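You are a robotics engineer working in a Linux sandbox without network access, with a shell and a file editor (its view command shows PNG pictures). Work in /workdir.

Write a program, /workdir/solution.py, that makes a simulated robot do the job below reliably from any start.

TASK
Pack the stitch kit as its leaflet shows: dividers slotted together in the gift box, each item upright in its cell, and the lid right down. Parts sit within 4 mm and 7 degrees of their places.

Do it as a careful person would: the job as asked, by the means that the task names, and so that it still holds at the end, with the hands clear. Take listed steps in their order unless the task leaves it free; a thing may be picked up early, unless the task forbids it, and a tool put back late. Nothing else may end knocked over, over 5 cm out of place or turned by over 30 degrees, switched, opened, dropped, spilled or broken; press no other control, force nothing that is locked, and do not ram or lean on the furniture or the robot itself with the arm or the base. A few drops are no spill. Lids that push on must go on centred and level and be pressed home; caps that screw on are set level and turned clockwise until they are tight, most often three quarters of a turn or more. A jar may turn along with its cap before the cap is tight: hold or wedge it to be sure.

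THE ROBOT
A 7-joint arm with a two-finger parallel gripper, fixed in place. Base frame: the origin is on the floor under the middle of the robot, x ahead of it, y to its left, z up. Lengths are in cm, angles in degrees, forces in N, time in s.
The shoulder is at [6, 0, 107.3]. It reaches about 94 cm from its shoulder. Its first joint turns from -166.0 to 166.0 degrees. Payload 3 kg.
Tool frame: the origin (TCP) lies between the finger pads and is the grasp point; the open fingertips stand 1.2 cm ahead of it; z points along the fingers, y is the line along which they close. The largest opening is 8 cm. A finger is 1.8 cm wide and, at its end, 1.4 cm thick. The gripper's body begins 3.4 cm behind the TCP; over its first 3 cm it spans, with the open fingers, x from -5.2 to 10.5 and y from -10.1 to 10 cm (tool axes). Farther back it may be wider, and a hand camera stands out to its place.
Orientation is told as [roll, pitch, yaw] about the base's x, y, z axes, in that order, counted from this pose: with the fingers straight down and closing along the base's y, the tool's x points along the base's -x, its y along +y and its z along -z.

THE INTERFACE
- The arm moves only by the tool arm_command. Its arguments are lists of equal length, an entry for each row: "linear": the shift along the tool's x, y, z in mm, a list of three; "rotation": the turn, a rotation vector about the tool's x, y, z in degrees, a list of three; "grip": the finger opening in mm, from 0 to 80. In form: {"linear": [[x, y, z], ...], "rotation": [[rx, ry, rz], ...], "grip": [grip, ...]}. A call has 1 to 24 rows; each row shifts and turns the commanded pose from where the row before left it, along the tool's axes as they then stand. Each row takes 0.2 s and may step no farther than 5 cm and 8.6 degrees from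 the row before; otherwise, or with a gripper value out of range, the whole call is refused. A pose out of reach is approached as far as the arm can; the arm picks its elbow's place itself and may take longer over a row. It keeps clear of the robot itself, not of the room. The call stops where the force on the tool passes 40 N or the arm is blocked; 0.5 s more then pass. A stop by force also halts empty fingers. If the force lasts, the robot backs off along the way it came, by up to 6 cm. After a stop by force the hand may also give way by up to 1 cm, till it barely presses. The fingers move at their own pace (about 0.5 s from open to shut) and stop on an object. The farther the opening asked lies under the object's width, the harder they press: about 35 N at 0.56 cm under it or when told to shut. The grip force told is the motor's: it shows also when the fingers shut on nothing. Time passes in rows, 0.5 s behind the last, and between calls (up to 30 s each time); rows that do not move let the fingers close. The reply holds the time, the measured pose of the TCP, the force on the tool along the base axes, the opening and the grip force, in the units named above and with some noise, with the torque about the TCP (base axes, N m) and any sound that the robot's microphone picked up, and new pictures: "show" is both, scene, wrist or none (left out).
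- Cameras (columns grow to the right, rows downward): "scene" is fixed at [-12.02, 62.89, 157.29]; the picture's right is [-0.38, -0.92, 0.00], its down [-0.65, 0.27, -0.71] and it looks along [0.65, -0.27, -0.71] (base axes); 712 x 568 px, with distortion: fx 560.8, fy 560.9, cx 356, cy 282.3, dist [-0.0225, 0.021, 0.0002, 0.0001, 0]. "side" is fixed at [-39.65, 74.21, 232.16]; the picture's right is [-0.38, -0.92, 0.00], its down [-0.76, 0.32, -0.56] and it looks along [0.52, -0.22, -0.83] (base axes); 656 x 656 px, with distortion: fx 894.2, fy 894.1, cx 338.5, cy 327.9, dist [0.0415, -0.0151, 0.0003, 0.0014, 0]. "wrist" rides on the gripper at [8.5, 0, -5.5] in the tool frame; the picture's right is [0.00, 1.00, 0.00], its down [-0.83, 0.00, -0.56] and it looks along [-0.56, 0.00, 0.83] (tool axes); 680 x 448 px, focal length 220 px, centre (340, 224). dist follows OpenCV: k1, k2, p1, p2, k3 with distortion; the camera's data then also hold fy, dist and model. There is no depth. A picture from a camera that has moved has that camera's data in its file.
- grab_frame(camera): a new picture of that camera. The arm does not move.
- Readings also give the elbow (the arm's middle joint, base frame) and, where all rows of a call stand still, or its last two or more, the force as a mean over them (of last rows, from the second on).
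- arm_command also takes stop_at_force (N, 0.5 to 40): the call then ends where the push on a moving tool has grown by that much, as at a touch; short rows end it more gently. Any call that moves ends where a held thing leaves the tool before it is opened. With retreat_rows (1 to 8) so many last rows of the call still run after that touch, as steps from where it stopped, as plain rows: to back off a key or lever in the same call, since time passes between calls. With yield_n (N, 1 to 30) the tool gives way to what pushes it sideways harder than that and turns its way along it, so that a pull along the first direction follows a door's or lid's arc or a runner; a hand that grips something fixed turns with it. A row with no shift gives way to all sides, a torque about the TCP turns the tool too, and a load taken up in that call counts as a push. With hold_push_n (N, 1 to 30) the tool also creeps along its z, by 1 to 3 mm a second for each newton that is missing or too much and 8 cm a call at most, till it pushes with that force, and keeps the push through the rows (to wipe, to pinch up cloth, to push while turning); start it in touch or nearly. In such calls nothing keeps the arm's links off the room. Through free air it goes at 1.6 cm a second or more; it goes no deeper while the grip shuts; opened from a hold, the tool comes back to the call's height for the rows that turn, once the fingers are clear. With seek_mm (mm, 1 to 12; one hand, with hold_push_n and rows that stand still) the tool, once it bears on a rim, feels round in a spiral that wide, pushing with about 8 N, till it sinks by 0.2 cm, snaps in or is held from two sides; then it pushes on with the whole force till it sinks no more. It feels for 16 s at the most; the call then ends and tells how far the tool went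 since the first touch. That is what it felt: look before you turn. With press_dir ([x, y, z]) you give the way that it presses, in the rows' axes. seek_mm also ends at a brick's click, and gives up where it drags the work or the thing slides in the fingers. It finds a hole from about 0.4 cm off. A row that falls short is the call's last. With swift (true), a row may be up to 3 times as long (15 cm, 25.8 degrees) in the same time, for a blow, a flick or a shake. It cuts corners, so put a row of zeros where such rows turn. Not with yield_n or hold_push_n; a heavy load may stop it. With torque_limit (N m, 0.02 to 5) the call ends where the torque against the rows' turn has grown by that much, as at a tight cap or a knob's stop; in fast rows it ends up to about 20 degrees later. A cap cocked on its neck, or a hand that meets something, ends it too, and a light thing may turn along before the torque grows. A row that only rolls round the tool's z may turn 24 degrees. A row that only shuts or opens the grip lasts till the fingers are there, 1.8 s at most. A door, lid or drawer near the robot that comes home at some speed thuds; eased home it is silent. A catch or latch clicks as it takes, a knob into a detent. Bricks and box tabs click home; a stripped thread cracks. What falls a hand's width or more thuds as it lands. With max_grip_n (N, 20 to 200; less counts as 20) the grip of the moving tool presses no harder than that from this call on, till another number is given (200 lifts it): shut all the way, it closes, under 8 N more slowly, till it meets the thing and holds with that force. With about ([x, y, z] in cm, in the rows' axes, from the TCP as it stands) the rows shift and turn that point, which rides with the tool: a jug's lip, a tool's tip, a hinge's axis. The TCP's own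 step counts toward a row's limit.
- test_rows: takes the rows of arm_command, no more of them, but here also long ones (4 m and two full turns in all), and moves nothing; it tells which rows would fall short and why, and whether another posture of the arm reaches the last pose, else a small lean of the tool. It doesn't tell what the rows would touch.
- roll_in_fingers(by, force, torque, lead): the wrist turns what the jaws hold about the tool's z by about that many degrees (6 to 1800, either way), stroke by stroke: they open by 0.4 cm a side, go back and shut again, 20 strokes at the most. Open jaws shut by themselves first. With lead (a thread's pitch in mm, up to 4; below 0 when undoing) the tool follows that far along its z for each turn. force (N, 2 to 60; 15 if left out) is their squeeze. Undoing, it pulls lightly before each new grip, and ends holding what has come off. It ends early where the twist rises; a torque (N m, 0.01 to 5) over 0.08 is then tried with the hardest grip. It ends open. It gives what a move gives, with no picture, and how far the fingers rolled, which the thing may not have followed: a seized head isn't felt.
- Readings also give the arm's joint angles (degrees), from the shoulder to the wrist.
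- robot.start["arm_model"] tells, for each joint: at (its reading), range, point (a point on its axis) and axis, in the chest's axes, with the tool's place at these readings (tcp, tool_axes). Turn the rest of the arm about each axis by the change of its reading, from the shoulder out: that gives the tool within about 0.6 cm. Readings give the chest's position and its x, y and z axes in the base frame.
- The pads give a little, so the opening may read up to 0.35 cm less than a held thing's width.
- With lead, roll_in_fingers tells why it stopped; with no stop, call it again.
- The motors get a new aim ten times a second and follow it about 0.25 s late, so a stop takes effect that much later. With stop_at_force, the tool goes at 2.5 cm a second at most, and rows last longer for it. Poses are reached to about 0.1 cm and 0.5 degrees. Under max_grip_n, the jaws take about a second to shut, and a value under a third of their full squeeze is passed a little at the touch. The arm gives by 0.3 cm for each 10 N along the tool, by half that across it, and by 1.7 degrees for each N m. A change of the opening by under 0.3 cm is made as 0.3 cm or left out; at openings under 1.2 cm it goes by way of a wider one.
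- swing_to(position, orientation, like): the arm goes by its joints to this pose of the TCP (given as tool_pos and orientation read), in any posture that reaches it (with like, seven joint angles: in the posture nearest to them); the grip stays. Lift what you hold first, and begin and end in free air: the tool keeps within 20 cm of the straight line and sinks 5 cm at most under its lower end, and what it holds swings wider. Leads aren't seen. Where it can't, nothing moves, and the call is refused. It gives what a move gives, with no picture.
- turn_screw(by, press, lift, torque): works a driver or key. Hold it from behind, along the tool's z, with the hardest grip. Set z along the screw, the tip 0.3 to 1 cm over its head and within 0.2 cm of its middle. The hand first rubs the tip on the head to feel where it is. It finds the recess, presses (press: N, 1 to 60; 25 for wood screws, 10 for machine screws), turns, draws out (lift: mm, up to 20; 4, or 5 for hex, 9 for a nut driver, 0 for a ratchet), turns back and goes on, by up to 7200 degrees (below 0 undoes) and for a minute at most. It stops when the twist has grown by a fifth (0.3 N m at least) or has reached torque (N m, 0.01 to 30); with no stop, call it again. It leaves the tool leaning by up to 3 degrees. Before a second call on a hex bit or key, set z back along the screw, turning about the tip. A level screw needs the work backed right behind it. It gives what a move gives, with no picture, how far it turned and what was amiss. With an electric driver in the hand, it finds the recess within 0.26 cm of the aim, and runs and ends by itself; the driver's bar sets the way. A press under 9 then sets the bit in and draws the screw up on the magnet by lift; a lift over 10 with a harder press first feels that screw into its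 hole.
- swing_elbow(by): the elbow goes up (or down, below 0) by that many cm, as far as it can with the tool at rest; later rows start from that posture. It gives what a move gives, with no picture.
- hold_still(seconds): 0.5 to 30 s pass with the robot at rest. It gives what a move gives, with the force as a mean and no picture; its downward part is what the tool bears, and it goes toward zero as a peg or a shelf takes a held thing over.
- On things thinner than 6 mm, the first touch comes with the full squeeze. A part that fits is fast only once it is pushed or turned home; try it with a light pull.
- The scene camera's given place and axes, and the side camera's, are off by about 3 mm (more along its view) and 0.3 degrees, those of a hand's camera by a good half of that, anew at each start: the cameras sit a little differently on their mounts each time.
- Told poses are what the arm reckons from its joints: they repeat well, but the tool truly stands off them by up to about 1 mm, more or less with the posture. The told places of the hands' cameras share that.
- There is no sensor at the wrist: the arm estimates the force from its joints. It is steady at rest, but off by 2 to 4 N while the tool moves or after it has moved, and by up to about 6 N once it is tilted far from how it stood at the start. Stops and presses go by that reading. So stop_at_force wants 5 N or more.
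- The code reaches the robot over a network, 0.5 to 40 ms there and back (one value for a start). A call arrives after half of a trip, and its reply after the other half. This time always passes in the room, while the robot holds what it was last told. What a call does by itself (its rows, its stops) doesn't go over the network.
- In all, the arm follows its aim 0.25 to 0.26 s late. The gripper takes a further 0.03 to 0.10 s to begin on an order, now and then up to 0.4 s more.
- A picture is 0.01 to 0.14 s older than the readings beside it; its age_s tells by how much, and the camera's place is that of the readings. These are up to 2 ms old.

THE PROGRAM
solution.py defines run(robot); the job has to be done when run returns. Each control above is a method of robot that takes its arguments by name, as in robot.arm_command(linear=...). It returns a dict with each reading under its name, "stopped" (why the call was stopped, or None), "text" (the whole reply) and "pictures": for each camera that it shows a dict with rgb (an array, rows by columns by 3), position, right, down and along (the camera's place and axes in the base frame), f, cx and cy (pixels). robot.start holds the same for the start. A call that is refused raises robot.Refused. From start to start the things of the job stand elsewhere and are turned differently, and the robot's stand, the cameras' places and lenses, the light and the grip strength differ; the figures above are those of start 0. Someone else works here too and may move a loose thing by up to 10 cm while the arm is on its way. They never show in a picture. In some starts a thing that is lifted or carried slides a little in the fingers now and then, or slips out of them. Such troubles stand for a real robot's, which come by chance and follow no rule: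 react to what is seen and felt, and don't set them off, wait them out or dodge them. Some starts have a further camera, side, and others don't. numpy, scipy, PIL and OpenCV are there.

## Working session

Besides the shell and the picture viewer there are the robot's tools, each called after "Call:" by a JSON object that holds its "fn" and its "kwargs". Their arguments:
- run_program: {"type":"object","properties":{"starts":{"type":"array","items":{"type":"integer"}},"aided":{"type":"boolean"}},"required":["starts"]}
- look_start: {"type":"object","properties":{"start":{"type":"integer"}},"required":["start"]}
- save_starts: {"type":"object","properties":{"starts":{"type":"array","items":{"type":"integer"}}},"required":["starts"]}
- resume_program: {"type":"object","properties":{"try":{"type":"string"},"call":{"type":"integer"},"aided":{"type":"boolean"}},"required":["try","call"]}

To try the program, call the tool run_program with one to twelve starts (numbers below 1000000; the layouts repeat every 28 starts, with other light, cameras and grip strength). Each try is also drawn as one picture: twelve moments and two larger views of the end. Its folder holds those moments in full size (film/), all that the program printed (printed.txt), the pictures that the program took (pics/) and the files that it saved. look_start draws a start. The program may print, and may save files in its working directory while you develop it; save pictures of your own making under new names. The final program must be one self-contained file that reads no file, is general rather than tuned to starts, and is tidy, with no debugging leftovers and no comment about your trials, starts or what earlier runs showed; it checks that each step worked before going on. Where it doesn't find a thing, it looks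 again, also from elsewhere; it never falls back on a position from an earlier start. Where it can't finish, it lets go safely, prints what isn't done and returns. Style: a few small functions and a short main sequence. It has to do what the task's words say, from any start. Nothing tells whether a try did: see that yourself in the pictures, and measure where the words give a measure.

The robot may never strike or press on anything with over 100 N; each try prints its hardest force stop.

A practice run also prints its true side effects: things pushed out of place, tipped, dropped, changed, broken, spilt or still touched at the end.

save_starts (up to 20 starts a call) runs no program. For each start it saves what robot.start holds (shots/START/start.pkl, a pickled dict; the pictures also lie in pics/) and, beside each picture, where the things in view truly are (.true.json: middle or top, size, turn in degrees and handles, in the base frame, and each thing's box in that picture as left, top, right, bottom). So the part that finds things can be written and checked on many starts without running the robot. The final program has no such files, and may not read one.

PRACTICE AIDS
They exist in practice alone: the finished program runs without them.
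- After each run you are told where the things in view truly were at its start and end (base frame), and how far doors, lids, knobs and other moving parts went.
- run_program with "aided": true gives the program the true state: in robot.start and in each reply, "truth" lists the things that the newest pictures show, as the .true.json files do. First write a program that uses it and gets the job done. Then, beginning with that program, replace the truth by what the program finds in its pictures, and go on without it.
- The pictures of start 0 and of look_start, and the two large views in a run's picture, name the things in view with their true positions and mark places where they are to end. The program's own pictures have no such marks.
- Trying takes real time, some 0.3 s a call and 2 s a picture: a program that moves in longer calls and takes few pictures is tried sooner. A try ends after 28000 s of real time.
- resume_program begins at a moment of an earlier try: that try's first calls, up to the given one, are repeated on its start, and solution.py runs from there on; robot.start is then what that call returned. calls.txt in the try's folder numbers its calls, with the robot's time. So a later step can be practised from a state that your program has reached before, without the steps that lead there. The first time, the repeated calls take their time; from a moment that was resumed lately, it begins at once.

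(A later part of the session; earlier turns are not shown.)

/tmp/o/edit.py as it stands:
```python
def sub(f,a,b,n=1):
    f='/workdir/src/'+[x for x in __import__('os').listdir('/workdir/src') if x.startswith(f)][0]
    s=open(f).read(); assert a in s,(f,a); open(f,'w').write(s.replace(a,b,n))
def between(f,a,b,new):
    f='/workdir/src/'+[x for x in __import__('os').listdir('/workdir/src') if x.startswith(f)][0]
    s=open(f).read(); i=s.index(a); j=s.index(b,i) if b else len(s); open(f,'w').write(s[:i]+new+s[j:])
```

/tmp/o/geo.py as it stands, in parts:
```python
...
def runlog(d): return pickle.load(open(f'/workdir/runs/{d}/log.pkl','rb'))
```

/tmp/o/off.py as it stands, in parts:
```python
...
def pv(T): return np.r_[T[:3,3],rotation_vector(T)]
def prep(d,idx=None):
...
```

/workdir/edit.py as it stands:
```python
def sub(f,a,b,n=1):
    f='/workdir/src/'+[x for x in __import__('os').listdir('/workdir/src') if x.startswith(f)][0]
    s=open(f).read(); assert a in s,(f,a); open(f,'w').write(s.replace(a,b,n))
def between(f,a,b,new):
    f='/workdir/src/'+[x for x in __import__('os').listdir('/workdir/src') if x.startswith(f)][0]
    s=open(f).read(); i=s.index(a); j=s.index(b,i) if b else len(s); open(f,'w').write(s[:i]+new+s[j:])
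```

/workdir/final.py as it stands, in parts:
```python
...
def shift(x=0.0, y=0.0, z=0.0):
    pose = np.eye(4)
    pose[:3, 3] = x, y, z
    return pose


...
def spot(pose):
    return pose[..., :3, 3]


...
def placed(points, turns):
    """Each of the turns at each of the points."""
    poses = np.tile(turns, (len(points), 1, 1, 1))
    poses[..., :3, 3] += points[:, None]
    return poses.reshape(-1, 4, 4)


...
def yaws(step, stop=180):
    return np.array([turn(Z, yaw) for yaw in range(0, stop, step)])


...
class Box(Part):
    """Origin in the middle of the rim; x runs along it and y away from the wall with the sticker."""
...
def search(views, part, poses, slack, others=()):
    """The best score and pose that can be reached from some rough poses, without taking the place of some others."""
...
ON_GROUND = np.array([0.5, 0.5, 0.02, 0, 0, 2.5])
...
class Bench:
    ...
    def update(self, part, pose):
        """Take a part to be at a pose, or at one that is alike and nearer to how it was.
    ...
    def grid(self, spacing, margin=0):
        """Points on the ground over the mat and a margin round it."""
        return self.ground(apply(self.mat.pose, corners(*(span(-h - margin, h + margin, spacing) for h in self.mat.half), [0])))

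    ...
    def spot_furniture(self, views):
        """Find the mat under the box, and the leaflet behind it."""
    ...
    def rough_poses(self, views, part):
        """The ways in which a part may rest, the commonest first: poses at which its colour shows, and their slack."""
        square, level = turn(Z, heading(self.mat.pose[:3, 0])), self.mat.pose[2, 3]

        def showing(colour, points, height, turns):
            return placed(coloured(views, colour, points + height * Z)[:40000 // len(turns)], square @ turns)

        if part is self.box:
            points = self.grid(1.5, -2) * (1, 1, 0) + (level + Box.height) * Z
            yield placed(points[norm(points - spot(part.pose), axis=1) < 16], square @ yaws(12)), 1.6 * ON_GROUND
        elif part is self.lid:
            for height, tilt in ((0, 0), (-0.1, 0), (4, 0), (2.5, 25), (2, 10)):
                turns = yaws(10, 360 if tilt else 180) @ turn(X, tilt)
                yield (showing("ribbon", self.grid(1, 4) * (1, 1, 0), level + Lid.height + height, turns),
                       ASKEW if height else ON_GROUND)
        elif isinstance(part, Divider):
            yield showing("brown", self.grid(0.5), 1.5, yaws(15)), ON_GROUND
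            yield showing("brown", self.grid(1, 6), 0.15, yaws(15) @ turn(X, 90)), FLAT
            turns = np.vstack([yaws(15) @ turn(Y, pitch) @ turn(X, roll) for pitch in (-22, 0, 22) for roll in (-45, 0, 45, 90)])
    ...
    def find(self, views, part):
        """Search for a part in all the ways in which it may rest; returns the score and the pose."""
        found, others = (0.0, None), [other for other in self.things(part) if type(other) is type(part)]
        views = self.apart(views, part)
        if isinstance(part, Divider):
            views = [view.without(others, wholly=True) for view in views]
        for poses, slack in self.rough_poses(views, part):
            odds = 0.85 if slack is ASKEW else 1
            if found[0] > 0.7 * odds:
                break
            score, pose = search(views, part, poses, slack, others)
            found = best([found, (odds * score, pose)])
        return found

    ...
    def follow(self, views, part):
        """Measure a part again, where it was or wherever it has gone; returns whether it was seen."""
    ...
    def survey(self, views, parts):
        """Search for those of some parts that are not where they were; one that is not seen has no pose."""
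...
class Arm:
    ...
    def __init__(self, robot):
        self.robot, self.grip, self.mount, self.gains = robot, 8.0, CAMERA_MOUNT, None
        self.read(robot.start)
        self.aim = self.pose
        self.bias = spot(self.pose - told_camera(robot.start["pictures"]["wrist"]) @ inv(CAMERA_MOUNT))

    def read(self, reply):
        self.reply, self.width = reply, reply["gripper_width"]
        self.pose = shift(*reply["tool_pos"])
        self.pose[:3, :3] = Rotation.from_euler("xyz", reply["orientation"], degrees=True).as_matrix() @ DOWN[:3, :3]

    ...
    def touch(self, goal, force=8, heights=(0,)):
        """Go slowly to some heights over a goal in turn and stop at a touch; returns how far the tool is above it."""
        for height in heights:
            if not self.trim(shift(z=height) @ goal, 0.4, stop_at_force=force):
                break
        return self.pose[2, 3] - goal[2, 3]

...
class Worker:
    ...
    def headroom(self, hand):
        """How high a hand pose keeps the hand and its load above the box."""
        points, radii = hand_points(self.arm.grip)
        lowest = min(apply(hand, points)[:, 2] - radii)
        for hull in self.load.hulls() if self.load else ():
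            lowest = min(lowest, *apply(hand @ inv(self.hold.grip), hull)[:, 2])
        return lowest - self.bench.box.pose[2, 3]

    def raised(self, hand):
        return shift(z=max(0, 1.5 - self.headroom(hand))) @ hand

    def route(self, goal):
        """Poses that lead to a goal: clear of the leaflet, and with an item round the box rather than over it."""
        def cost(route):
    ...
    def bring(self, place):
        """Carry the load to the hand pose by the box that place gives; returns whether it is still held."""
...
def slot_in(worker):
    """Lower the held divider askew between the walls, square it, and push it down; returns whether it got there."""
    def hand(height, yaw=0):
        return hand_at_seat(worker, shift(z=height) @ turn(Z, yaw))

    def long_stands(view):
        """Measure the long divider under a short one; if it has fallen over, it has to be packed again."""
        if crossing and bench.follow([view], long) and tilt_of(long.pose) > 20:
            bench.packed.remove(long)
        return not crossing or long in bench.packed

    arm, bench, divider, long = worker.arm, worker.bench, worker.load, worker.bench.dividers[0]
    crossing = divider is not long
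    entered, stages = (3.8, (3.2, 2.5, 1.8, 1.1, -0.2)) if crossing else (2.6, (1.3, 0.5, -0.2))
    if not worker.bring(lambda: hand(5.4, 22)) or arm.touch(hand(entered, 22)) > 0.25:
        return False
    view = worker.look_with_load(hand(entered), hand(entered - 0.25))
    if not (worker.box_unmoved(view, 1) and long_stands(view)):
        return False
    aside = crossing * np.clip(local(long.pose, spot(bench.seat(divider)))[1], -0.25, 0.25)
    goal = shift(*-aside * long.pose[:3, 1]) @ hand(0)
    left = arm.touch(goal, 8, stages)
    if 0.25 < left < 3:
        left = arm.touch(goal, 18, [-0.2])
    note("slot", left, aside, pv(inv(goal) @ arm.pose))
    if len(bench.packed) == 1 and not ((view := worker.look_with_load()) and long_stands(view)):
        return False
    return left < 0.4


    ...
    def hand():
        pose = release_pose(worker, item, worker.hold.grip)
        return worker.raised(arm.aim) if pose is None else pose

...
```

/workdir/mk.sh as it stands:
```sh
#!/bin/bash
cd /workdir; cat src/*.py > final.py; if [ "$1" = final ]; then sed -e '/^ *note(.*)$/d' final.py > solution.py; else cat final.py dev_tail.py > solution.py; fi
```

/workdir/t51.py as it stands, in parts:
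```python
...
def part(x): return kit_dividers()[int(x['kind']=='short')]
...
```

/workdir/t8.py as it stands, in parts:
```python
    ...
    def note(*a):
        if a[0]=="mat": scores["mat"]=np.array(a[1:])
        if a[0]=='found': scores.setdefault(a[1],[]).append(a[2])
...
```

View /workdir/v/a.png

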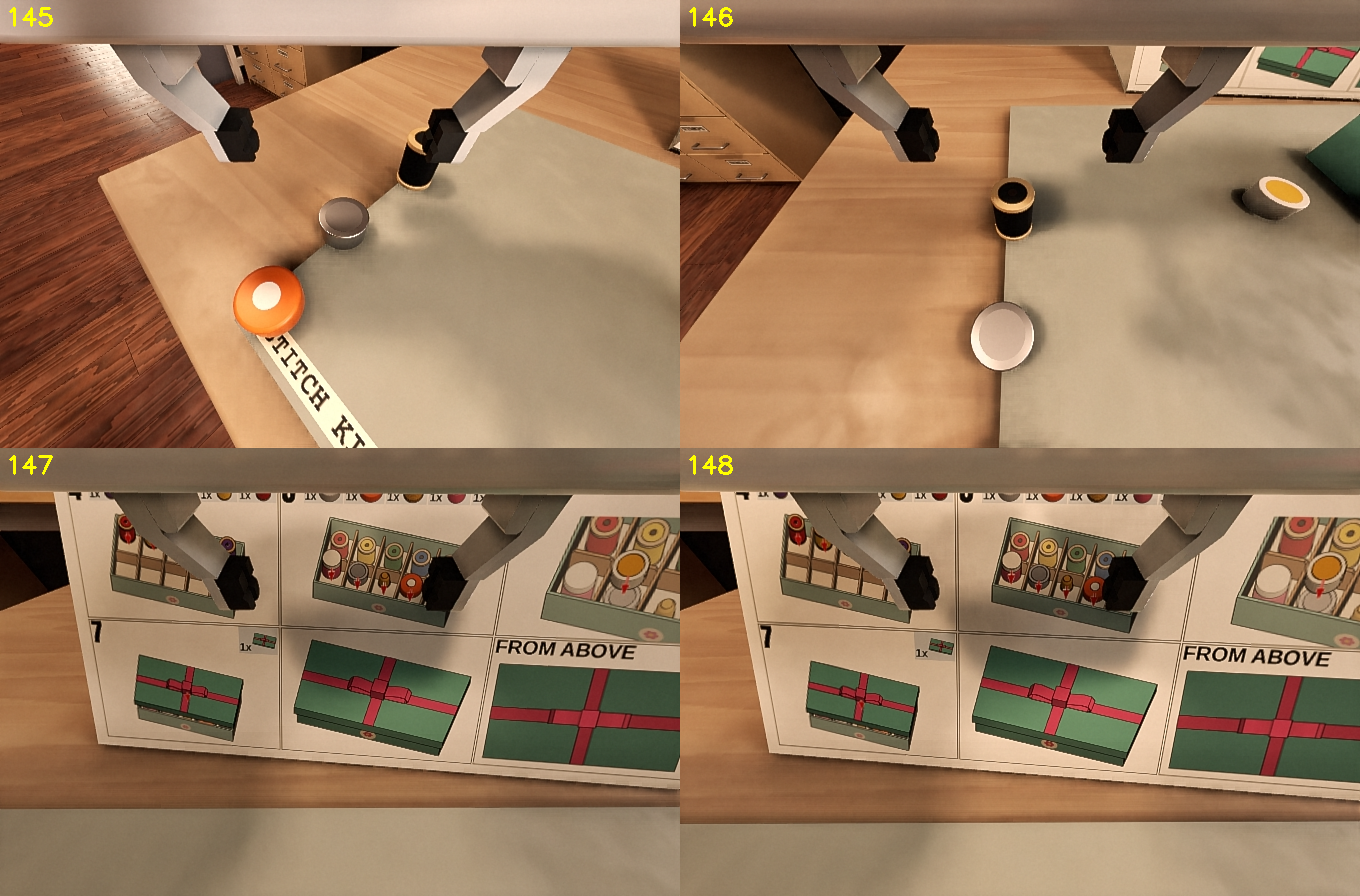

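```bash
cd /workdir && export OMP_NUM_THREADS=1 OPENBLAS_NUM_THREADS=1 && python3 - <<'E'
import geo,numpy as np,glob,os,collections
L=geo.runlog('034_start82')
print(L[199][2]['text']); print(np.round(np.sum(L[199][1]['linear'],0),1), L[198][2]['t'],L[199][2]['t'])
for i in range(193,222): r=L[i][2]; print(i,r['t'],r['tool_pos'],r['joint angles'],r['elbow'],r['stopped'] and 'STOP')
K=collections.Counter()
for d in glob.glob('runs/03*'):
    for n,k,r in geo.runlog(os.path.basename(d)): K.update(x[:40] for x in r)
print(K)
E
```

```text
t: 481.9
tool_pos: [40.73, 43.65, 78.21]
orientation: [-0.3, 53.0, -129.2]
ft_force: [2.9, -1.7, 1.4]
mean force: [2.86, -2.05, 1.45]
moment: [0.01, 0.39, 0.28]
gripper_width: 3.82
finger_force: 0.0
joint angles: [-30.7, 81.6, 63.8, 133.1, -163.8, 45.6, -90.0]
elbow: [37.11, -9.9, 108.3]
joints allow a turn about the tool's z of: [220.0, -120.0]
chest position: [0.01, -0.01, 107.31]
chest axes: [[1.0, 0.0, 0.0], [0.0, 1.0, 0.0], [0.0, 0.0, 1.0]]
[-36.3   0.2  26.8] 478.6 481.9
193 468.4 [41.83, 44.82, 77.68] [20.7, 38.3, 28.8, 118.7, -34.9, 31.4, -156.5] [28.2, 12.7, 127.59] None
194 469.9 [41.7, 44.82, 76.32] [22.7, 39.6, 26.6, 118.3, -34.9, 29.8, -156.3] [28.39, 13.41, 126.89] STOP
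195 471.2 [41.7, 44.82, 76.32] [22.7, 39.6, 26.6, 118.3, -34.9, 29.9, -156.3] [28.39, 13.41, 126.89] None
196 472.4 [41.62, 44.78, 79.3] [20.4, 35.8, 29.5, 119.8, -32.6, 32.3, -157.8] [27.39, 12.3, 128.69] None
197 476.4 [40.68, 43.51, 82.89] [-26.1, 62.4, 65.6, 135.1, -159.2, 40.1, -75.0] [35.92, -6.29, 118.9] None
198 478.6 [40.58, 43.54, 81.43] [-25.5, 64.9, 64.2, 134.5, -161.2, 41.1, -75.4] [36.41, -6.3, 117.49] None
199 481.9 [40.73, 43.65, 78.21] [-30.7, 81.6, 63.8, 133.1, -163.8, 45.6, -90.0] [37.11, -9.9, 108.3] None
200 483.1 [40.73, 43.65, 78.21] [-30.7, 81.6, 63.8, 133.1, -163.8, 45.6, -90.0] [37.11, -9.9, 108.3] None
201 484.2 [40.72, 43.69, 81.2] [-31.7, 78.3, 66.9, 135.2, -159.5, 45.5, -90.5] [36.89, -10.19, 110.5] None
202 486.1 [40.35, 43.18, 84.21] [-34.4, 75.9, 70.5, 138.2, -155.4, 45.7, -92.0] [36.2, -11.31, 112.29] None
203 488.4 [40.34, 43.17, 82.75] [-33.5, 76.8, 68.7, 137.3, -157.7, 45.6, -91.0] [36.5, -10.91, 111.61] None
204 491.9 [40.27, 43.15, 78.36] [-31.4, 81.0, 63.8, 134.4, -163.7, 46.1, -89.9] [37.01, -10.19, 108.71] None
205 493.0 [40.28, 43.14, 78.37] [-31.4, 81.0, 63.8, 134.4, -163.7, 46.1, -89.9] [37.01, -10.19, 108.71] None
206 494.1 [40.37, 43.13, 81.38] [-32.9, 78.2, 67.2, 136.5, -159.2, 46.0, -91.2] [36.61, -10.81, 110.61] None
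207 499.8 [41.3, 44.43, 87.43] [-33.9, 81.3, 79.9, 135.5, -124.9, 56.0, 42.4] [36.61, -10.79, 110.69] None
208 501.5 [41.36, 44.56, 84.62] [-31.9, 81.6, 76.7, 133.4, -125.2, 55.0, 63.8] [37.0, -9.9, 110.0] None
209 503.6 [41.3, 44.36, 82.82] [-30.0, 81.2, 75.7, 131.1, -118.3, 56.3, 59.4] [37.3, -8.79, 110.1] None
210 507.3 [41.23, 44.29, 77.58] [-26.5, 81.0, 68.4, 127.9, -124.3, 50.7, 63.6] [37.8, -7.29, 109.21] None
211 508.4 [41.23, 44.29, 77.58] [-26.5, 81.0, 68.4, 127.9, -124.3, 50.7, 63.6] [37.8, -7.29, 109.21] None
212 509.5 [41.24, 44.24, 80.61] [-27.9, 78.3, 71.6, 129.8, -120.3, 51.4, 62.6] [37.5, -7.8, 111.1] None
213 511.4 [41.04, 44.08, 83.92] [-31.5, 77.5, 74.4, 133.6, -125.8, 50.4, 66.4] [36.91, -9.59, 112.0] None
214 513.6 [40.99, 44.03, 82.48] [-30.8, 78.2, 72.6, 133.0, -127.8, 49.8, 67.2] [37.0, -9.3, 111.31] None
215 517.1 [41.0, 44.0, 77.66] [-28.5, 82.1, 67.3, 129.9, -134.5, 48.6, 69.1] [37.5, -8.49, 108.49] None
216 518.2 [41.0, 44.0, 77.67] [-28.5, 82.1, 67.3, 129.9, -134.5, 48.6, 69.1] [37.5, -8.49, 108.49] None
217 519.3 [41.02, 43.97, 80.63] [-29.9, 79.4, 70.4, 131.9, -130.4, 49.2, 68.1] [37.19, -9.01, 110.4] None
218 521.3 [40.7, 43.67, 83.36] [-30.3, 76.3, 74.8, 132.9, -117.8, 52.6, 62.3] [37.0, -8.9, 112.69] None
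219 523.4 [40.76, 43.73, 81.78] [-29.3, 77.1, 72.9, 131.9, -119.9, 51.9, 63.1] [37.2, -8.51, 111.99] None
220 526.7 [40.7, 43.64, 77.08] [-27.4, 80.9, 67.5, 129.2, -126.8, 50.2, 65.1] [37.71, -7.8, 109.21] None
221 528.0 [40.7, 43.64, 77.07] [-27.4, 81.0, 67.5, 129.2, -126.8, 50.2, 65.1] [37.71, -7.8, 109.21] None
Counter({'stopped': 6880, 'text': 6880, 'truth': 6880, 'pictures': 6880, 't': 6848, 'tool_pos': 6848, 'orientation': 6848, 'ft_force': 6848, 'moment': 6848, 'gripper_width': 6848, 'finger_force': 6848, 'joint angles': 6848, 'elbow': 6848, 'chest position': 6848, 'chest axes': 6848, "joints allow a turn about the tool's z o": 6817, 'mean force': 5588, 'stopped in row 5': 90, 'stopped in row 4': 33, 'taken': 32, 'arm_model': 31, 'stopped in row 6': 26, 'stopped in row 3': 16, 'stopped in row 11': 7, 'out of reach, approached as far as the a': 5, 'stopped in row 7': 3, 'stopped in row 10': 3, 'stopped in row 9': 2, 'stopped in row 2': 2, 'stopped in row 8': 1, 'heard': 1})
```

```bash
cd /workdir && export OMP_NUM_THREADS=1 OPENBLAS_NUM_THREADS=1 && python3 - <<'E'
from edit import *
sub('50','''                self.aim = self.pose
                return False
        self.aim = poses[-1]
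        return True
''','''                self.aim = self.pose
                return False
        arrived = not rest or norm(spot(self.pose - poses[-1])) < 0.6
        note("ADRIFT" if not arrived else "", spot(self.pose - poses[-1])) if rest and norm(spot(self.pose - poses[-1])) > 0.35 else None
        self.aim = poses[-1] if arrived else self.pose
        return arrived
''')
sub('60','''    def raised(self, hand):
        return shift(z=max(0, 1.5 - self.headroom(hand))) @ hand
''','''    def raised(self, hand):
        """The hand at carrying height, which is greater with a long load, as that may tip in the fingers."""
        margin = 5 if isinstance(self.load, (Divider, Lid)) else 1.5
        return shift(z=max(0, margin - self.headroom(hand))) @ hand
''')
sub('70','''    if not worker.bring(lambda: hand(5.4, 22)) or arm.touch(hand(entered, 22)) > 0.25:''',
'''    if not worker.bring(lambda: worker.raised(hand(0, 22))) or arm.touch(hand(entered, 22), 8, (1.6, 0)) > 0.25:''')
sub('40','''            points = self.grid(1.5, -2) * (1, 1, 0) + (level + Box.height) * Z
            yield placed(points[norm(points - spot(part.pose), axis=1) < 16], square @ yaws(12)), 1.6 * ON_GROUND
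''','''            yield placed(self.grid(1.5, -2) * (1, 1, 0) + (level + Box.height) * Z, square @ yaws(12)), 1.6 * ON_GROUND
''')
sub('40','''        """Search for a part in all the ways in which it may rest; returns the score and the pose."""''',
'''        """Search for a part in all the ways in which it may rest, round its last place if it has one.

        Returns the score and the pose.
        """''')
sub('40','''                break
            score, pose = search(views, part, poses, slack, others)
''','''                break
            near = poses if part.pose is None else poses[norm(spot(poses - part.pose), axis=1) < 16]
            score, pose = search(views, part, near, slack, others)
''')
E
./mk.sh; cat > t58.py <<'E'
from off import *
import time
V,T,views,b=prep('034_start72')
b.spot_furniture(views); b.survey(views,b.parts)
tin=b.items[5]; print(pv(inv(b.box.pose)@tin.pose))
tin.pose=b.box.pose@shift(-40.19,-10.07,-4.6)
t=time.time(); print(b.follow([V[145],V[146]],tin),pv(inv(b.box.pose)@tin.pose),time.time()-t)
# nothing near
for p in b.parts:
    old=p.pose; p.pose=shift(200,0,0)@old; print(p.name,b.find([V[145]],p)); p.pose=old
E
python3 t58.py
```

```text
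[-39.98  -9.9   -3.76  -0.     0.    89.99]
True [-39.87  -9.95  -3.79  -0.     0.    89.99] 2.148369789123535
lid (0.0, None)
long divider (0.0, None)
short divider (0.0, None)
short divider (0.0, None)
short divider (0.0, None)
short divider (0.0, None)
purple spool (0.0, None)
blue spool (0.0, None)
green spool (0.0, None)
yellow spool (0.0, None)
red spool (0.0, None)
pin tin (0.0, None)
tape measure (0.0, None)
thimble (0.0, None)
bead pot (0.0, None)
black spool (0.0, None)
white tin (0.0, None)
```

Call:
{"fn": "run_program", "kwargs": {"starts": [84,85,86,87,88,89,90,91,92,93,94,95], "aided": true}}

```text
start 84: the program ran to its end; ended at 613 s after 243 calls; force stops 0; side effects: none; picture: runs/035_start84/film.png
truly, at the start (base frame, cm): teal gift box middle [63.3, 42.1, 77.2], turned -45.0 degrees; long divider middle [53.7, 32.5, 76.4], turned -45.0 degrees; short divider middle [69.3, 23.3, 76.4], turned 45.0 degrees; short divider middle [73.0, 19.6, 76.4], turned 45.0 degrees; short divider middle [76.7, 16.0, 76.4], turned 45.0 degrees; short divider middle [80.3, 12.3, 76.4], turned 45.0 degrees; red thread spool middle [63.7, 30.3, 76.8], turned 31.0 degrees; yellow thread spool middle [46.0, 72.6, 76.8], turned 8.0 degrees; green thread spool middle [26.0, 54.6, 76.8], turned 156.0 degrees; blue thread spool middle [58.1, 33.6, 76.8], turned -69.0 degrees; purple thread spool middle [29.0, 63.5, 76.8], turned -6.0 degrees; black thread spool middle [37.0, 69.2, 76.8], turned 80.0 degrees; pink bead pot middle [49.4, 68.2, 76.7], turned 0.0 degrees; brass thimble middle [33.8, 45.8, 76.0], turned 31.0 degrees; orange tape measure middle [56.2, 66.8, 75.7], turned -137.0 degrees; silver pin tin middle [52.9, 61.5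, 75.7], turned 139.0 degrees
truly, at the end (base frame, cm): teal gift box middle [63.4, 42.1, 77.2], turned -45.0 degrees; long divider middle [63.4, 42.1, 76.8], turned -45.0 degrees; short divider middle [58.9, 46.7, 76.8], turned 45.0 degrees; short divider middle [65.0, 40.5, 76.8], turned 45.0 degrees; short divider middle [62.0, 43.6, 76.8], turned 45.0 degrees; short divider middle [68.0, 37.4, 76.8], turned 44.0 degrees; red thread spool middle [59.3, 50.3, 77.2], turned 46.0 degrees; yellow thread spool middle [62.4, 47.1, 77.2], turned -8.0 degrees; green thread spool middle [65.4, 44.0, 77.2], turned 126.0 degrees; blue thread spool middle [68.5, 40.9, 77.2], turned -53.0 degrees; purple thread spool middle [71.4, 37.9, 77.2], turned -36.0 degrees; black thread spool middle [67.5, 34.0, 77.2], turned 75.0 degrees; pink bead pot middle [55.4, 46.3, 77.1], turned -15.0 degrees; brass thimble middle [61.4, 40.2, 76.4], turned 16.0 degrees; orange tape measure middle [64.5, 37.0, 76.1], turned -137.0 degrees; silver pin tin middle [58.4, 43.2, 76.1], turned 124.0 degrees
The kit is packed.

start 85: the program ran to its end; ended at 557 s after 232 calls; force stops 0; side effects: none; picture: runs/035_start85/film.png
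truly, at the start (base frame, cm): teal gift box middle [49.1, 42.1, 77.2], turned -45.0 degrees; long divider middle [39.6, 32.5, 76.4], turned -45.0 degrees; short divider middle [55.2, 23.3, 76.4], turned 45.0 degrees; short divider middle [58.8, 19.7, 76.4], turned 45.0 degrees; short divider middle [62.5, 16.0, 76.4], turned 45.0 degrees; short divider middle [66.2, 12.3, 76.4], turned 45.0 degrees; red thread spool middle [20.8, 69.9, 76.8], turned -65.0 degrees; yellow thread spool middle [35.6, 30.9, 76.8], turned 26.0 degrees; green thread spool middle [15.6, 60.1, 76.8], turned -59.0 degrees; blue thread spool middle [46.1, 31.5, 76.8], turned -85.0 degrees; purple thread spool middle [21.4, 61.4, 76.8], turned 11.0 degrees; black thread spool middle [31.7, 54.5, 76.8], turned -54.0 degrees; pink bead pot middle [25.2, 73.0, 76.7], turned -85.0 degrees; brass thimble middle [27.4, 52.4, 76.0], turned 157.0 degrees; orange tape measure middle [29.0, 34.8, 75.4], turned 14.0 degrees; silver pin tin middle [36.5, 74.8, 75.7], turned 103.0 degrees
truly, at the end (base frame, cm): teal gift box middle [49.4, 41.9, 77.2], turned -45.0 degrees; long divider middle [49.4, 41.9, 76.8], turned -45.0 degrees; short divider middle [51.0, 40.4, 76.8], turned 45.0 degrees; short divider middle [54.0, 37.3, 76.8], turned 44.0 degrees; short divider middle [48.0, 43.4, 76.8], turned 46.0 degrees; short divider middle [44.9, 46.4, 76.8], turned 45.0 degrees; red thread spool middle [45.4, 49.9, 77.2], turned -95.0 degrees; yellow thread spool middle [48.4, 46.9, 77.2], turned 26.0 degrees; green thread spool middle [51.5, 43.8, 77.2], turned -88.0 degrees; blue thread spool middle [54.6, 40.9, 77.2], turned -84.0 degrees; purple thread spool middle [57.6, 37.8, 77.2], turned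 -19.0 degrees; black thread spool middle [53.6, 33.8, 77.2], turned -69.0 degrees; pink bead pot middle [41.5, 46.0, 77.1], turned -114.0 degrees; brass thimble middle [47.5, 39.9, 76.4], turned 127.0 degrees; orange tape measure middle [50.5, 36.9, 76.1], turned 21.0 degrees; silver pin tin middle [44.4, 42.9, 76.1], turned 72.0 degrees
The kit is packed.

start 86: the program ran to its end; ended at 638 s after 257 calls; force stops 0; side effects: none; picture: runs/035_start86/film.png
truly, at the start (base frame, cm): teal gift box middle [59.8, 38.5, 77.2], turned -45.0 degrees; long divider middle [49.9, 28.6, 76.4], turned -44.0 degrees; short divider middle [65.6, 19.6, 76.4], turned 46.0 degrees; short divider middle [69.3, 15.9, 76.4], turned 46.0 degrees; short divider middle [73.0, 12.3, 76.4], turned 46.0 degrees; short divider middle [76.7, 8.7, 76.4], turned 46.0 degrees; red thread spool middle [40.2, 67.5, 76.8], turned -160.0 degrees; yellow thread spool middle [23.2, 54.8, 76.8], turned -149.0 degrees; green thread spool middle [35.7, 44.9, 76.8], turned 20.0 degrees; blue thread spool middle [74.7, 37.5, 76.8], turned -137.0 degrees; purple thread spool middle [32.1, 62.4, 76.8], turned 151.0 degrees; black thread spool middle [37.1, 60.7, 76.8], turned 127.0 degrees; pink bead pot middle [44.5, 57.7, 76.7], turned -177.0 degrees; brass thimble middle [51.5, 64.5, 76.0], turned 96.0 degrees; orange tape measure middle [25.2, 46.1, 75.7], turned 138.0 degrees; silver pin tin middle [41.3, 52.3, 75.7], turned 121.0 degrees
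truly, at the end (base frame, cm): teal gift box middle [60.0, 38.7, 77.2], turned -46.0 degrees; long divider middle [59.9, 38.8, 76.8], turned -46.0 degrees; short divider middle [55.5, 43.4, 76.8], turned 45.0 degrees; short divider middle [64.5, 34.2, 76.8], turned 44.0 degrees; short divider middle [58.5, 40.3, 76.8], turned 44.0 degrees; short divider middle [61.5, 37.2, 76.8], turned 44.0 degrees; red thread spool middle [56.1, 46.8, 77.2], turned -175.0 degrees; yellow thread spool middle [59.0, 43.7, 77.2], turned -179.0 degrees; green thread spool middle [61.9, 40.6, 77.2], turned 5.0 degrees; blue thread spool middle [64.9, 37.5, 77.2], turned -121.0 degrees; purple thread spool middle [68.0, 34.4, 77.2], turned 121.0 degrees; black thread spool middle [64.1, 30.5, 77.2], turned 113.0 degrees; pink bead pot middle [52.1, 43.0, 77.1], turned 165.0 degrees; brass thimble middle [57.9, 36.8, 76.4], turned 81.0 degrees; orange tape measure middle [61.0, 33.8, 76.1], turned 108.0 degrees; silver pin tin middle [55.0, 39.9, 76.1], turned 106.0 degrees
The kit is packed.

start 87: the program ran to its end; ended at 596 s after 244 calls; force stops 0; side effects: none; picture: runs/035_start87/film.png
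truly, at the start (base frame, cm): teal gift box middle [52.7, 45.6, 77.2], turned -45.0 degrees; long divider middle [43.1, 36.1, 76.4], turned -45.0 degrees; short divider middle [58.7, 26.9, 76.4], turned 45.0 degrees; short divider middle [62.4, 23.2, 76.4], turned 45.0 degrees; short divider middle [66.0, 19.5, 76.4], turned 45.0 degrees; short divider middle [69.7, 15.8, 76.4], turned 45.0 degrees; red thread spool middle [55.5, 30.6, 76.8], turned -112.0 degrees; yellow thread spool middle [44.0, 29.8, 76.8], turned -172.0 degrees; green thread spool middle [31.6, 72.9, 76.8], turned 47.0 degrees; blue thread spool middle [43.9, 65.6, 76.8], turned 46.0 degrees; purple thread spool middle [33.0, 49.4, 76.8], turned -151.0 degrees; black thread spool middle [38.1, 70.8, 76.8], turned -90.0 degrees; pink bead pot middle [24.9, 69.4, 76.7], turned -133.0 degrees; brass thimble middle [37.1, 78.5, 76.0], turned 115.0 degrees; orange tape measure middle [17.8, 66.4, 75.7], turned 80.0 degrees; silver pin tin middle [36.0, 37.4, 75.7], turned 124.0 degrees
truly, at the end (base frame, cm): teal gift box middle [53.1, 45.8, 77.2], turned -45.0 degrees; long divider middle [53.2, 45.8, 76.8], turned -45.0 degrees; short divider middle [48.6, 50.3, 76.8], turned 46.0 degrees; short divider middle [57.7, 41.2, 76.8], turned 45.0 degrees; short divider middle [51.7, 47.3, 76.8], turned 46.0 degrees; short divider middle [54.7, 44.3, 76.8], turned 45.0 degrees; red thread spool middle [49.0, 53.9, 77.2], turned -97.0 degrees; yellow thread spool middle [52.1, 50.8, 77.2], turned -172.0 degrees; green thread spool middle [55.2, 47.8, 77.2], turned 17.0 degrees; blue thread spool middle [58.1, 44.8, 77.2], turned 30.0 degrees; purple thread spool middle [61.1, 41.7, 77.2],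 turned -166.0 degrees; black thread spool middle [57.4, 37.7, 77.2], turned -104.0 degrees; pink bead pot middle [45.1, 49.9, 77.1], turned -163.0 degrees; brass thimble middle [51.2, 43.8, 76.4], turned 103.0 degrees; orange tape measure middle [54.2, 40.8, 76.1], turned 50.0 degrees; silver pin tin middle [48.0, 46.8, 76.1], turned 124.0 degrees
The kit is packed.

start 88: the program ran to its end; ended at 1131 s after 303 calls; force stops 0; side effects: none; picture: runs/035_start88/film.png
truly, at the start (base frame, cm): teal gift box middle [63.3, 27.9, 77.2], turned -45.0 degrees; long divider middle [53.7, 18.4, 76.4], turned -45.0 degrees; short divider middle [69.3, 9.2, 76.4], turned 45.0 degrees; short divider middle [73.0, 5.5, 76.4], turned 45.0 degrees; short divider middle [76.7, 1.8, 76.4], turned 45.0 degrees; short divider middle [80.3, -1.9, 76.4], turned 45.0 degrees; red thread spool middle [56.9, 60.3, 75.4], turned -43.0 degrees; yellow thread spool middle [40.2, 55.6, 76.8], turned -72.0 degrees; green thread spool middle [58.8, 48.8, 76.8], turned 157.0 degrees; blue thread spool middle [68.4, 13.3, 76.8], turned 147.0 degrees; purple thread spool middle [26.9, 45.4, 76.8], turned -139.0 degrees; black thread spool middle [43.4, 51.5, 76.8], turned -7.0 degrees; pink bead pot middle [48.4, 55.4, 76.7], turned -14.0 degrees; brass thimble middle [46.6, 32.4, 76.0], turned -32.0 degrees; orange tape measure middle [41.5, 40.5, 75.7], turned -160.0 degrees; silver pin tin middle [32.7, 46.7, 75.7], turned -172.0 degrees
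truly, at the end (base frame, cm): teal gift box middle [63.5, 28.2, 77.2], turned -45.0 degrees; long divider middle [63.6, 28.3, 76.8], turned -45.0 degrees; short divider middle [68.1, 23.7, 76.8], turned 44.0 degrees; short divider middle [65.0, 26.7, 76.8], turned 44.0 degrees; short divider middle [62.0, 29.7, 76.8], turned 45.0 degrees; short divider middle [59.1, 32.8, 76.8], turned 45.0 degrees; red thread spool middle [59.5, 36.3, 77.2], turned 179.0 degrees; yellow thread spool middle [62.5, 33.2, 77.2], turned -86.0 degrees; green thread spool middle [65.5, 30.0, 77.2], turned 157.0 degrees; blue thread spool middle [68.5, 27.2, 77.2], turned -152.0 degrees; purple thread spool middle [71.6, 24.0, 77.2], turned -153.0 degrees; black thread spool middle [43.4, 51.5, 76.8], turned -7.0 degrees; pink bead pot middle [55.6, 32.5, 77.1], turned -29.0 degrees; brass thimble middle [61.6, 26.3, 76.4], turned -32.0 degrees; orange tape measure middle [64.6, 23.2, 76.1], turned -160.0 degrees; silver pin tin middle [58.5, 29.3, 76.1], turned 173.0 degrees
Not finished, as the black spool cannot be seen well. Not packed: lid, black spool, white tin

start 89: the program ran to its end; ended at 721 s after 286 calls; force stops 1, the hardest at 40 N; side effects: none; picture: runs/035_start89/film.png
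truly, at the start (base frame, cm): teal gift box middle [56.2, 42.1, 77.2], turned -45.0 degrees; long divider middle [46.7, 32.5, 76.4], turned -45.0 degrees; short divider middle [62.2, 23.3, 76.4], turned 45.0 degrees; short divider middle [65.9, 19.7, 76.4], turned 45.0 degrees; short divider middle [69.6, 16.0, 76.4], turned 45.0 degrees; short divider middle [73.3, 12.3, 76.4], turned 45.0 degrees; red thread spool middle [22.1, 62.1, 76.8], turned -28.0 degrees; yellow thread spool middle [33.2, 56.9, 76.8], turned -81.0 degrees; green thread spool middle [16.9, 55.6, 76.8], turned -128.0 degrees; blue thread spool middle [37.3, 65.5, 76.8], turned -23.0 degrees; purple thread spool middle [33.2, 39.5, 76.8], turned 111.0 degrees; black thread spool middle [29.0, 67.0, 76.8], turned 154.0 degrees; pink bead pot middle [42.4, 69.9, 76.7], turned -97.0 degrees; brass thimble middle [34.7, 33.5, 74.8], turned -47.0 degrees; orange tape measure middle [33.9, 73.8, 75.7], turned -11.0 degrees; silver pin tin middle [50.4, 35.0, 75.7], turned 151.0 degrees
truly, at the end (base frame, cm): teal gift box middle [56.3, 41.9, 77.2], turned -45.0 degrees; long divider middle [56.4, 41.9, 76.8], turned -45.0 degrees; short divider middle [57.9, 40.5, 76.8], turned 45.0 degrees; short divider middle [60.9, 37.4, 76.8], turned 45.0 degrees; short divider middle [54.9, 43.5, 76.8], turned -135.0 degrees; short divider middle [51.8, 46.5, 76.8], turned 45.0 degrees; red thread spool middle [52.2, 50.0, 77.2], turned -58.0 degrees; yellow thread spool middle [55.3, 47.0, 77.2], turned -96.0 degrees; green thread spool middle [58.4, 43.9, 77.2], turned -159.0 degrees; blue thread spool middle [61.3, 40.8, 77.2], turned -37.0 degrees; purple thread spool middle [64.3, 37.9, 77.2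], turned 96.0 degrees; black thread spool middle [60.5, 33.9, 77.2], turned 124.0 degrees; pink bead pot middle [48.4, 46.1, 77.1], turned -112.0 degrees; brass thimble middle [54.3, 40.0, 76.4], turned -1.0 degrees; orange tape measure middle [57.3, 37.0, 76.1], turned -41.0 degrees; silver pin tin middle [51.4, 43.0, 76.1], turned 150.0 degrees
The kit is packed.

start 90: the program ran to its end; ended at 648 s after 256 calls; force stops 0; side effects: none; picture: runs/035_start90/film.png
truly, at the start (base frame, cm): teal gift box middle [56.2, 49.1, 77.2], turned -45.0 degrees; long divider middle [46.7, 39.6, 76.4], turned -45.0 degrees; short divider middle [62.2, 30.4, 76.4], turned 45.0 degrees; short divider middle [65.9, 26.7, 76.4], turned 45.0 degrees; short divider middle [69.6, 23.0, 76.4], turned 45.0 degrees; short divider middle [73.3, 19.4, 76.4], turned 45.0 degrees; red thread spool middle [34.2, 79.0, 76.8], turned 126.0 degrees; yellow thread spool middle [34.0, 70.3, 76.8], turned -104.0 degrees; green thread spool middle [41.2, 81.2, 76.8], turned 92.0 degrees; blue thread spool middle [43.6, 50.4, 76.8], turned -43.0 degrees; purple thread spool middle [46.3, 45.0, 76.8], turned 22.0 degrees; black thread spool middle [31.6, 57.8, 76.8], turned -169.0 degrees; pink bead pot middle [38.1, 53.2, 76.7], turned -159.0 degrees; brass thimble middle [48.9, 31.8, 76.0], turned 136.0 degrees; orange tape measure middle [29.9, 51.4, 75.7], turned 1.0 degrees; silver pin tin middle [16.9, 61.3, 75.5], turned -136.0 degrees
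truly, at the end (base frame, cm): teal gift box middle [55.8, 49.3, 77.2], turned -45.0 degrees; long divider middle [55.8, 49.4, 76.8], turned -45.0 degrees; short divider middle [51.3, 54.0, 76.8], turned 45.0 degrees; short divider middle [60.2, 44.8, 76.8], turned 45.0 degrees; short divider middle [54.3, 50.9, 76.8], turned 45.0 degrees; short divider middle [57.3, 47.9, 76.8], turned 45.0 degrees; red thread spool middle [51.7, 57.4, 77.2], turned 96.0 degrees; yellow thread spool middle [54.7, 54.3, 77.2], turned -134.0 degrees; green thread spool middle [57.8, 51.2, 77.2], turned 28.0 degrees; blue thread spool middle [60.8, 48.3, 77.2], turned -57.0 degrees; purple thread spool middle [63.8, 45.3, 77.2], turned 22.0 degrees; black thread spool middle [59.8, 41.2, 77.2], turned 176.0 degrees; pink bead pot middle [47.8, 53.5, 77.1], turned -175.0 degrees; brass thimble middle [53.8, 47.4, 76.4], turned 152.0 degrees; orange tape measure middle [56.8, 44.4, 76.1], turned -13.0 degrees; silver pin tin middle [50.7, 50.4, 76.1], turned 40.0 degrees
The kit is packed.

start 91: the program ran to its end; ended at 624 s after 251 calls; force stops 0; side effects: none; picture: runs/035_start91/film.png
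truly, at the start (base frame, cm): teal gift box middle [63.3, 42.1, 77.2], turned -45.0 degrees; long divider middle [53.7, 32.5, 76.4], turned -45.0 degrees; short divider middle [69.3, 23.3, 76.4], turned 45.0 degrees; short divider middle [73.0, 19.7, 76.4], turned 45.0 degrees; short divider middle [76.7, 16.0, 76.4], turned 45.0 degrees; short divider middle [80.3, 12.3, 76.4], turned 45.0 degrees; red thread spool middle [47.3, 44.1, 76.8], turned -16.0 degrees; yellow thread spool middle [39.4, 60.3, 76.8], turned 11.0 degrees; green thread spool middle [47.7, 62.9, 76.8], turned 74.0 degrees; blue thread spool middle [60.2, 32.3, 76.8], turned -110.0 degrees; purple thread spool middle [47.4, 74.3, 76.8], turned -19.0 degrees; black thread spool middle [51.7, 55.9, 76.8], turned -94.0 degrees; pink bead pot middle [32.4, 61.8, 76.7], turned -73.0 degrees; brass thimble middle [65.3, 28.6, 76.0], turned -153.0 degrees; orange tape measure middle [34.2, 43.8, 75.4], turned 27.0 degrees; silver pin tin middle [37.5, 71.7, 75.7], turned 26.0 degrees
truly, at the end (base frame, cm): teal gift box middle [63.4, 42.2, 77.2], turned -45.0 degrees; long divider middle [63.5, 42.2, 76.8], turned -45.0 degrees; short divider middle [58.9, 46.8, 76.8], turned 45.0 degrees; short divider middle [68.0, 37.7, 76.8], turned 44.0 degrees; short divider middle [62.0, 43.7, 76.8], turned 45.0 degrees; short divider middle [65.0, 40.7, 76.8], turned 45.0 degrees; red thread spool middle [59.3, 50.4, 77.2], turned -15.0 degrees; yellow thread spool middle [62.4, 47.3, 77.2], turned -4.0 degrees; green thread spool middle [65.4, 44.2, 77.2], turned 59.0 degrees; blue thread spool middle [68.5, 41.2, 77.2], turned -96.0 degrees; purple thread spool middle [71.5, 38.2, 77.2], turned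 -8.0 degrees; black thread spool middle [67.6, 34.2, 77.2], turned -95.0 degrees; pink bead pot middle [55.5, 46.4, 77.1], turned -88.0 degrees; brass thimble middle [61.5, 40.3, 76.4], turned -138.0 degrees; orange tape measure middle [64.5, 37.1, 76.1], turned 27.0 degrees; silver pin tin middle [58.5, 43.3, 76.1], turned 11.0 degrees
The kit is packed.

start 92: the program ran to its end; ended at 663 s after 275 calls; force stops 0; side effects: none; picture: runs/035_start92/film.png
truly, at the start (base frame, cm): teal gift box middle [49.1, 42.1, 77.2], turned -45.0 degrees; long divider middle [39.6, 32.5, 76.4], turned -45.0 degrees; short divider middle [55.2, 23.3, 76.4], turned 45.0 degrees; short divider middle [58.8, 19.7, 76.4], turned 45.0 degrees; short divider middle [62.5, 16.0, 76.4], turned 45.0 degrees; short divider middle [66.2, 12.3, 76.4], turned 45.0 degrees; red thread spool middle [27.3, 63.8, 76.8], turned -46.0 degrees; yellow thread spool middle [19.4, 63.6, 76.8], turned 75.0 degrees; green thread spool middle [18.7, 47.9, 76.8], turned 75.0 degrees; blue thread spool middle [24.5, 68.9, 76.8], turned 19.0 degrees; purple thread spool middle [9.6, 63.6, 75.4], turned 42.0 degrees; black thread spool middle [42.2, 64.8, 76.8], turned 40.0 degrees; pink bead pot middle [42.8, 75.6, 75.5], turned -44.0 degrees; brass thimble middle [54.4, 29.4, 76.0], turned -106.0 degrees; orange tape measure middle [13.6, 54.9, 75.7], turned 1.0 degrees; silver pin tin middle [34.1, 66.5, 75.7], turned -175.0 degrees
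truly, at the end (base frame, cm): teal gift box middle [49.4, 42.3, 77.2], turned -45.0 degrees; long divider middle [49.5, 42.3, 76.8], turned -45.0 degrees; short divider middle [54.1, 37.8, 76.8], turned 44.0 degrees; short divider middle [44.9, 46.9, 76.8], turned 45.0 degrees; short divider middle [48.0, 43.8, 76.8], turned 45.0 degrees; short divider middle [51.1, 40.8, 76.8], turned 45.0 degrees; red thread spool middle [45.4, 50.2, 77.2], turned -76.0 degrees; yellow thread spool middle [48.4, 47.2, 77.2], turned 44.0 degrees; green thread spool middle [51.4, 44.2, 77.2], turned 45.0 degrees; blue thread spool middle [54.4, 41.1, 77.2], turned -11.0 degrees; purple thread spool middle [57.4, 38.1, 77.2], turned 13.0 degrees; black thread spool middle [53.5, 34.1, 77.2], turned 25.0 degrees; pink bead pot middle [41.4, 46.4, 77.1], turned -127.0 degrees; brass thimble middle [47.4, 40.3, 76.4], turned -166.0 degrees; orange tape measure middle [50.5, 37.3, 76.1], turned -29.0 degrees; silver pin tin middle [44.4, 43.3, 76.1], turned 169.0 degrees
The kit is packed.

start 93: the program ran to its end; ended at 582 s after 234 calls; force stops 0; side effects: none; picture: runs/035_start93/film.png
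truly, at the start (base frame, cm): teal gift box middle [52.7, 45.6, 77.2], turned -45.0 degrees; long divider middle [43.1, 36.1, 76.4], turned -45.0 degrees; short divider middle [58.7, 26.9, 76.4], turned 45.0 degrees; short divider middle [62.4, 23.2, 76.4], turned 45.0 degrees; short divider middle [66.0, 19.5, 76.4], turned 45.0 degrees; short divider middle [69.7, 15.8, 76.4], turned 45.0 degrees; red thread spool middle [17.6, 66.4, 76.8], turned -95.0 degrees; yellow thread spool middle [34.3, 61.9, 76.8], turned -66.0 degrees; green thread spool middle [35.1, 37.2, 76.8], turned 12.0 degrees; blue thread spool middle [20.9, 56.1, 76.8], turned 45.0 degrees; purple thread spool middle [42.1, 70.3, 76.8], turned 161.0 degrees; black thread spool middle [35.9, 72.1, 76.8], turned -37.0 degrees; pink bead pot middle [31.8, 77.9, 76.7], turned 113.0 degrees; brass thimble middle [22.3, 60.0, 76.0], turned -38.0 degrees; orange tape measure middle [24.7, 49.4, 75.7], turned 136.0 degrees; silver pin tin middle [11.9, 59.3, 75.5], turned -152.0 degrees
truly, at the end (base frame, cm): teal gift box middle [53.0, 45.9, 77.2], turned -45.0 degrees; long divider middle [53.0, 45.9, 76.8], turned -45.0 degrees; short divider middle [48.5, 50.5, 76.8], turned 45.0 degrees; short divider middle [54.5, 44.4, 76.8], turned 45.0 degrees; short divider middle [51.5, 47.4, 76.8], turned 45.0 degrees; short divider middle [57.5, 41.3, 76.8], turned 45.0 degrees; red thread spool middle [48.9, 53.9, 77.2], turned -125.0 degrees; yellow thread spool middle [52.0, 50.9, 77.2], turned -80.0 degrees; green thread spool middle [55.0, 47.8, 77.2], turned 12.0 degrees; blue thread spool middle [58.1, 44.8, 77.2], turned 14.0 degrees; purple thread spool middle [61.2, 41.8, 77.2], turned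 146.0 degrees; black thread spool middle [57.2, 37.8, 77.2], turned -67.0 degrees; pink bead pot middle [45.0, 50.1, 77.1], turned 83.0 degrees; brass thimble middle [51.0, 44.0, 76.4], turned -67.0 degrees; orange tape measure middle [54.1, 40.9, 76.1], turned 106.0 degrees; silver pin tin middle [48.1, 47.0, 76.1], turned -166.0 degrees
The kit is packed.

start 94: the program ran to its end; ended at 635 s after 250 calls; force stops 0; side effects: none; picture: runs/035_start94/film.png
truly, at the start (base frame, cm): teal gift box middle [59.8, 38.5, 77.2], turned -45.0 degrees; long divider middle [50.2, 29.0, 76.4], turned -45.0 degrees; short divider middle [65.8, 19.8, 76.4], turned 45.0 degrees; short divider middle [69.4, 16.1, 76.4], turned 45.0 degrees; short divider middle [73.1, 12.4, 76.4], turned 45.0 degrees; short divider middle [76.8, 8.8, 76.4], turned 45.0 degrees; red thread spool middle [28.6, 58.3, 76.8], turned 144.0 degrees; yellow thread spool middle [31.0, 65.8, 76.8], turned 12.0 degrees; green thread spool middle [51.1, 64.1, 76.8], turned 136.0 degrees; blue thread spool middle [38.0, 68.8, 76.8], turned -76.0 degrees; purple thread spool middle [49.5, 52.8, 76.8], turned 149.0 degrees; black thread spool middle [42.6, 45.3, 76.8], turned 149.0 degrees; pink bead pot middle [43.1, 29.5, 76.7], turned 57.0 degrees; brass thimble middle [41.3, 50.6, 76.0], turned 65.0 degrees; orange tape measure middle [22.4, 52.0, 75.7], turned -81.0 degrees; silver pin tin middle [49.0, 72.1, 75.5], turned 142.0 degrees
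truly, at the end (base frame, cm): teal gift box middle [59.8, 38.5, 77.2], turned -45.0 degrees; long divider middle [59.9, 38.5, 76.8], turned -46.0 degrees; short divider middle [55.3, 43.1, 76.8], turned 44.0 degrees; short divider middle [64.4, 33.8, 76.8], turned 44.0 degrees; short divider middle [58.3, 40.0, 76.8], turned 45.0 degrees; short divider middle [61.4, 36.9, 76.8], turned 44.0 degrees; red thread spool middle [55.8, 46.5, 77.2], turned 114.0 degrees; yellow thread spool middle [58.8, 43.5, 77.2], turned -17.0 degrees; green thread spool middle [61.8, 40.4, 77.2], turned 120.0 degrees; blue thread spool middle [64.8, 37.3, 77.2], turned -91.0 degrees; purple thread spool middle [67.9, 34.3, 77.2], turned 149.0 degrees; black thread spool middle [64.0, 30.4, 77.2], turned 149.0 degrees; pink bead pot middle [51.9, 42.7, 77.1], turned 57.0 degrees; brass thimble middle [57.8, 36.5, 76.4], turned 51.0 degrees; orange tape measure middle [60.9, 33.4, 76.1], turned -111.0 degrees; silver pin tin middle [54.8, 39.5, 76.1], turned -32.0 degrees
The kit is packed.

start 95: the program ran to its end; ended at 584 s after 240 calls; force stops 0; side effects: none; picture: runs/035_start95/film.png
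truly, at the start (base frame, cm): teal gift box middle [63.3, 35.0, 77.2], turned -45.0 degrees; long divider middle [53.7, 25.4, 76.4], turned -45.0 degrees; short divider middle [69.3, 16.2, 76.4], turned 45.0 degrees; short divider middle [73.0, 12.6, 76.4], turned 45.0 degrees; short divider middle [76.7, 8.9, 76.4], turned 45.0 degrees; short divider middle [80.3, 5.2, 76.4], turned 45.0 degrees; red thread spool middle [48.1, 68.4, 76.8], turned 17.0 degrees; yellow thread spool middle [55.7, 17.9, 76.8], turned 150.0 degrees; green thread spool middle [43.2, 49.7, 76.8], turned -131.0 degrees; blue thread spool middle [48.5, 60.5, 76.8], turned 172.0 degrees; purple thread spool middle [47.5, 38.2, 76.8], turned 143.0 degrees; black thread spool middle [38.8, 64.1, 76.8], turned 12.0 degrees; pink bead pot middle [78.4, 35.3, 76.7], turned -26.0 degrees; brass thimble middle [44.3, 28.3, 76.0], turned 87.0 degrees; orange tape measure middle [34.3, 57.5, 75.7], turned -179.0 degrees; silver pin tin middle [54.0, 55.9, 75.7], turned 137.0 degrees
truly, at the end (base frame, cm): teal gift box middle [63.3, 35.0, 77.2], turned -45.0 degrees; long divider middle [63.3, 35.0, 76.8], turned -45.0 degrees; short divider middle [64.8, 33.5, 76.8], turned 45.0 degrees; short divider middle [67.9, 30.5, 76.8], turned 44.0 degrees; short divider middle [61.8, 36.5, 76.8], turned 45.0 degrees; short divider middle [58.8, 39.6, 76.8], turned 45.0 degrees; red thread spool middle [59.1, 42.9, 77.2], turned 1.0 degrees; yellow thread spool middle [62.4, 39.8, 77.2], turned -180.0 degrees; green thread spool middle [65.3, 36.9, 77.2], turned -146.0 degrees; blue thread spool middle [68.3, 33.8, 77.2], turned 157.0 degrees; purple thread spool middle [71.4, 30.8, 77.2], turned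 150.0 degrees; black thread spool middle [67.5, 26.8, 77.2], turned -2.0 degrees; pink bead pot middle [55.4, 39.2, 77.1], turned -11.0 degrees; brass thimble middle [61.4, 33.0, 76.4], turned 102.0 degrees; orange tape measure middle [64.4, 30.0, 76.1], turned 166.0 degrees; silver pin tin middle [58.3, 36.0, 76.1], turned 138.0 degrees
The kit is packed.
```

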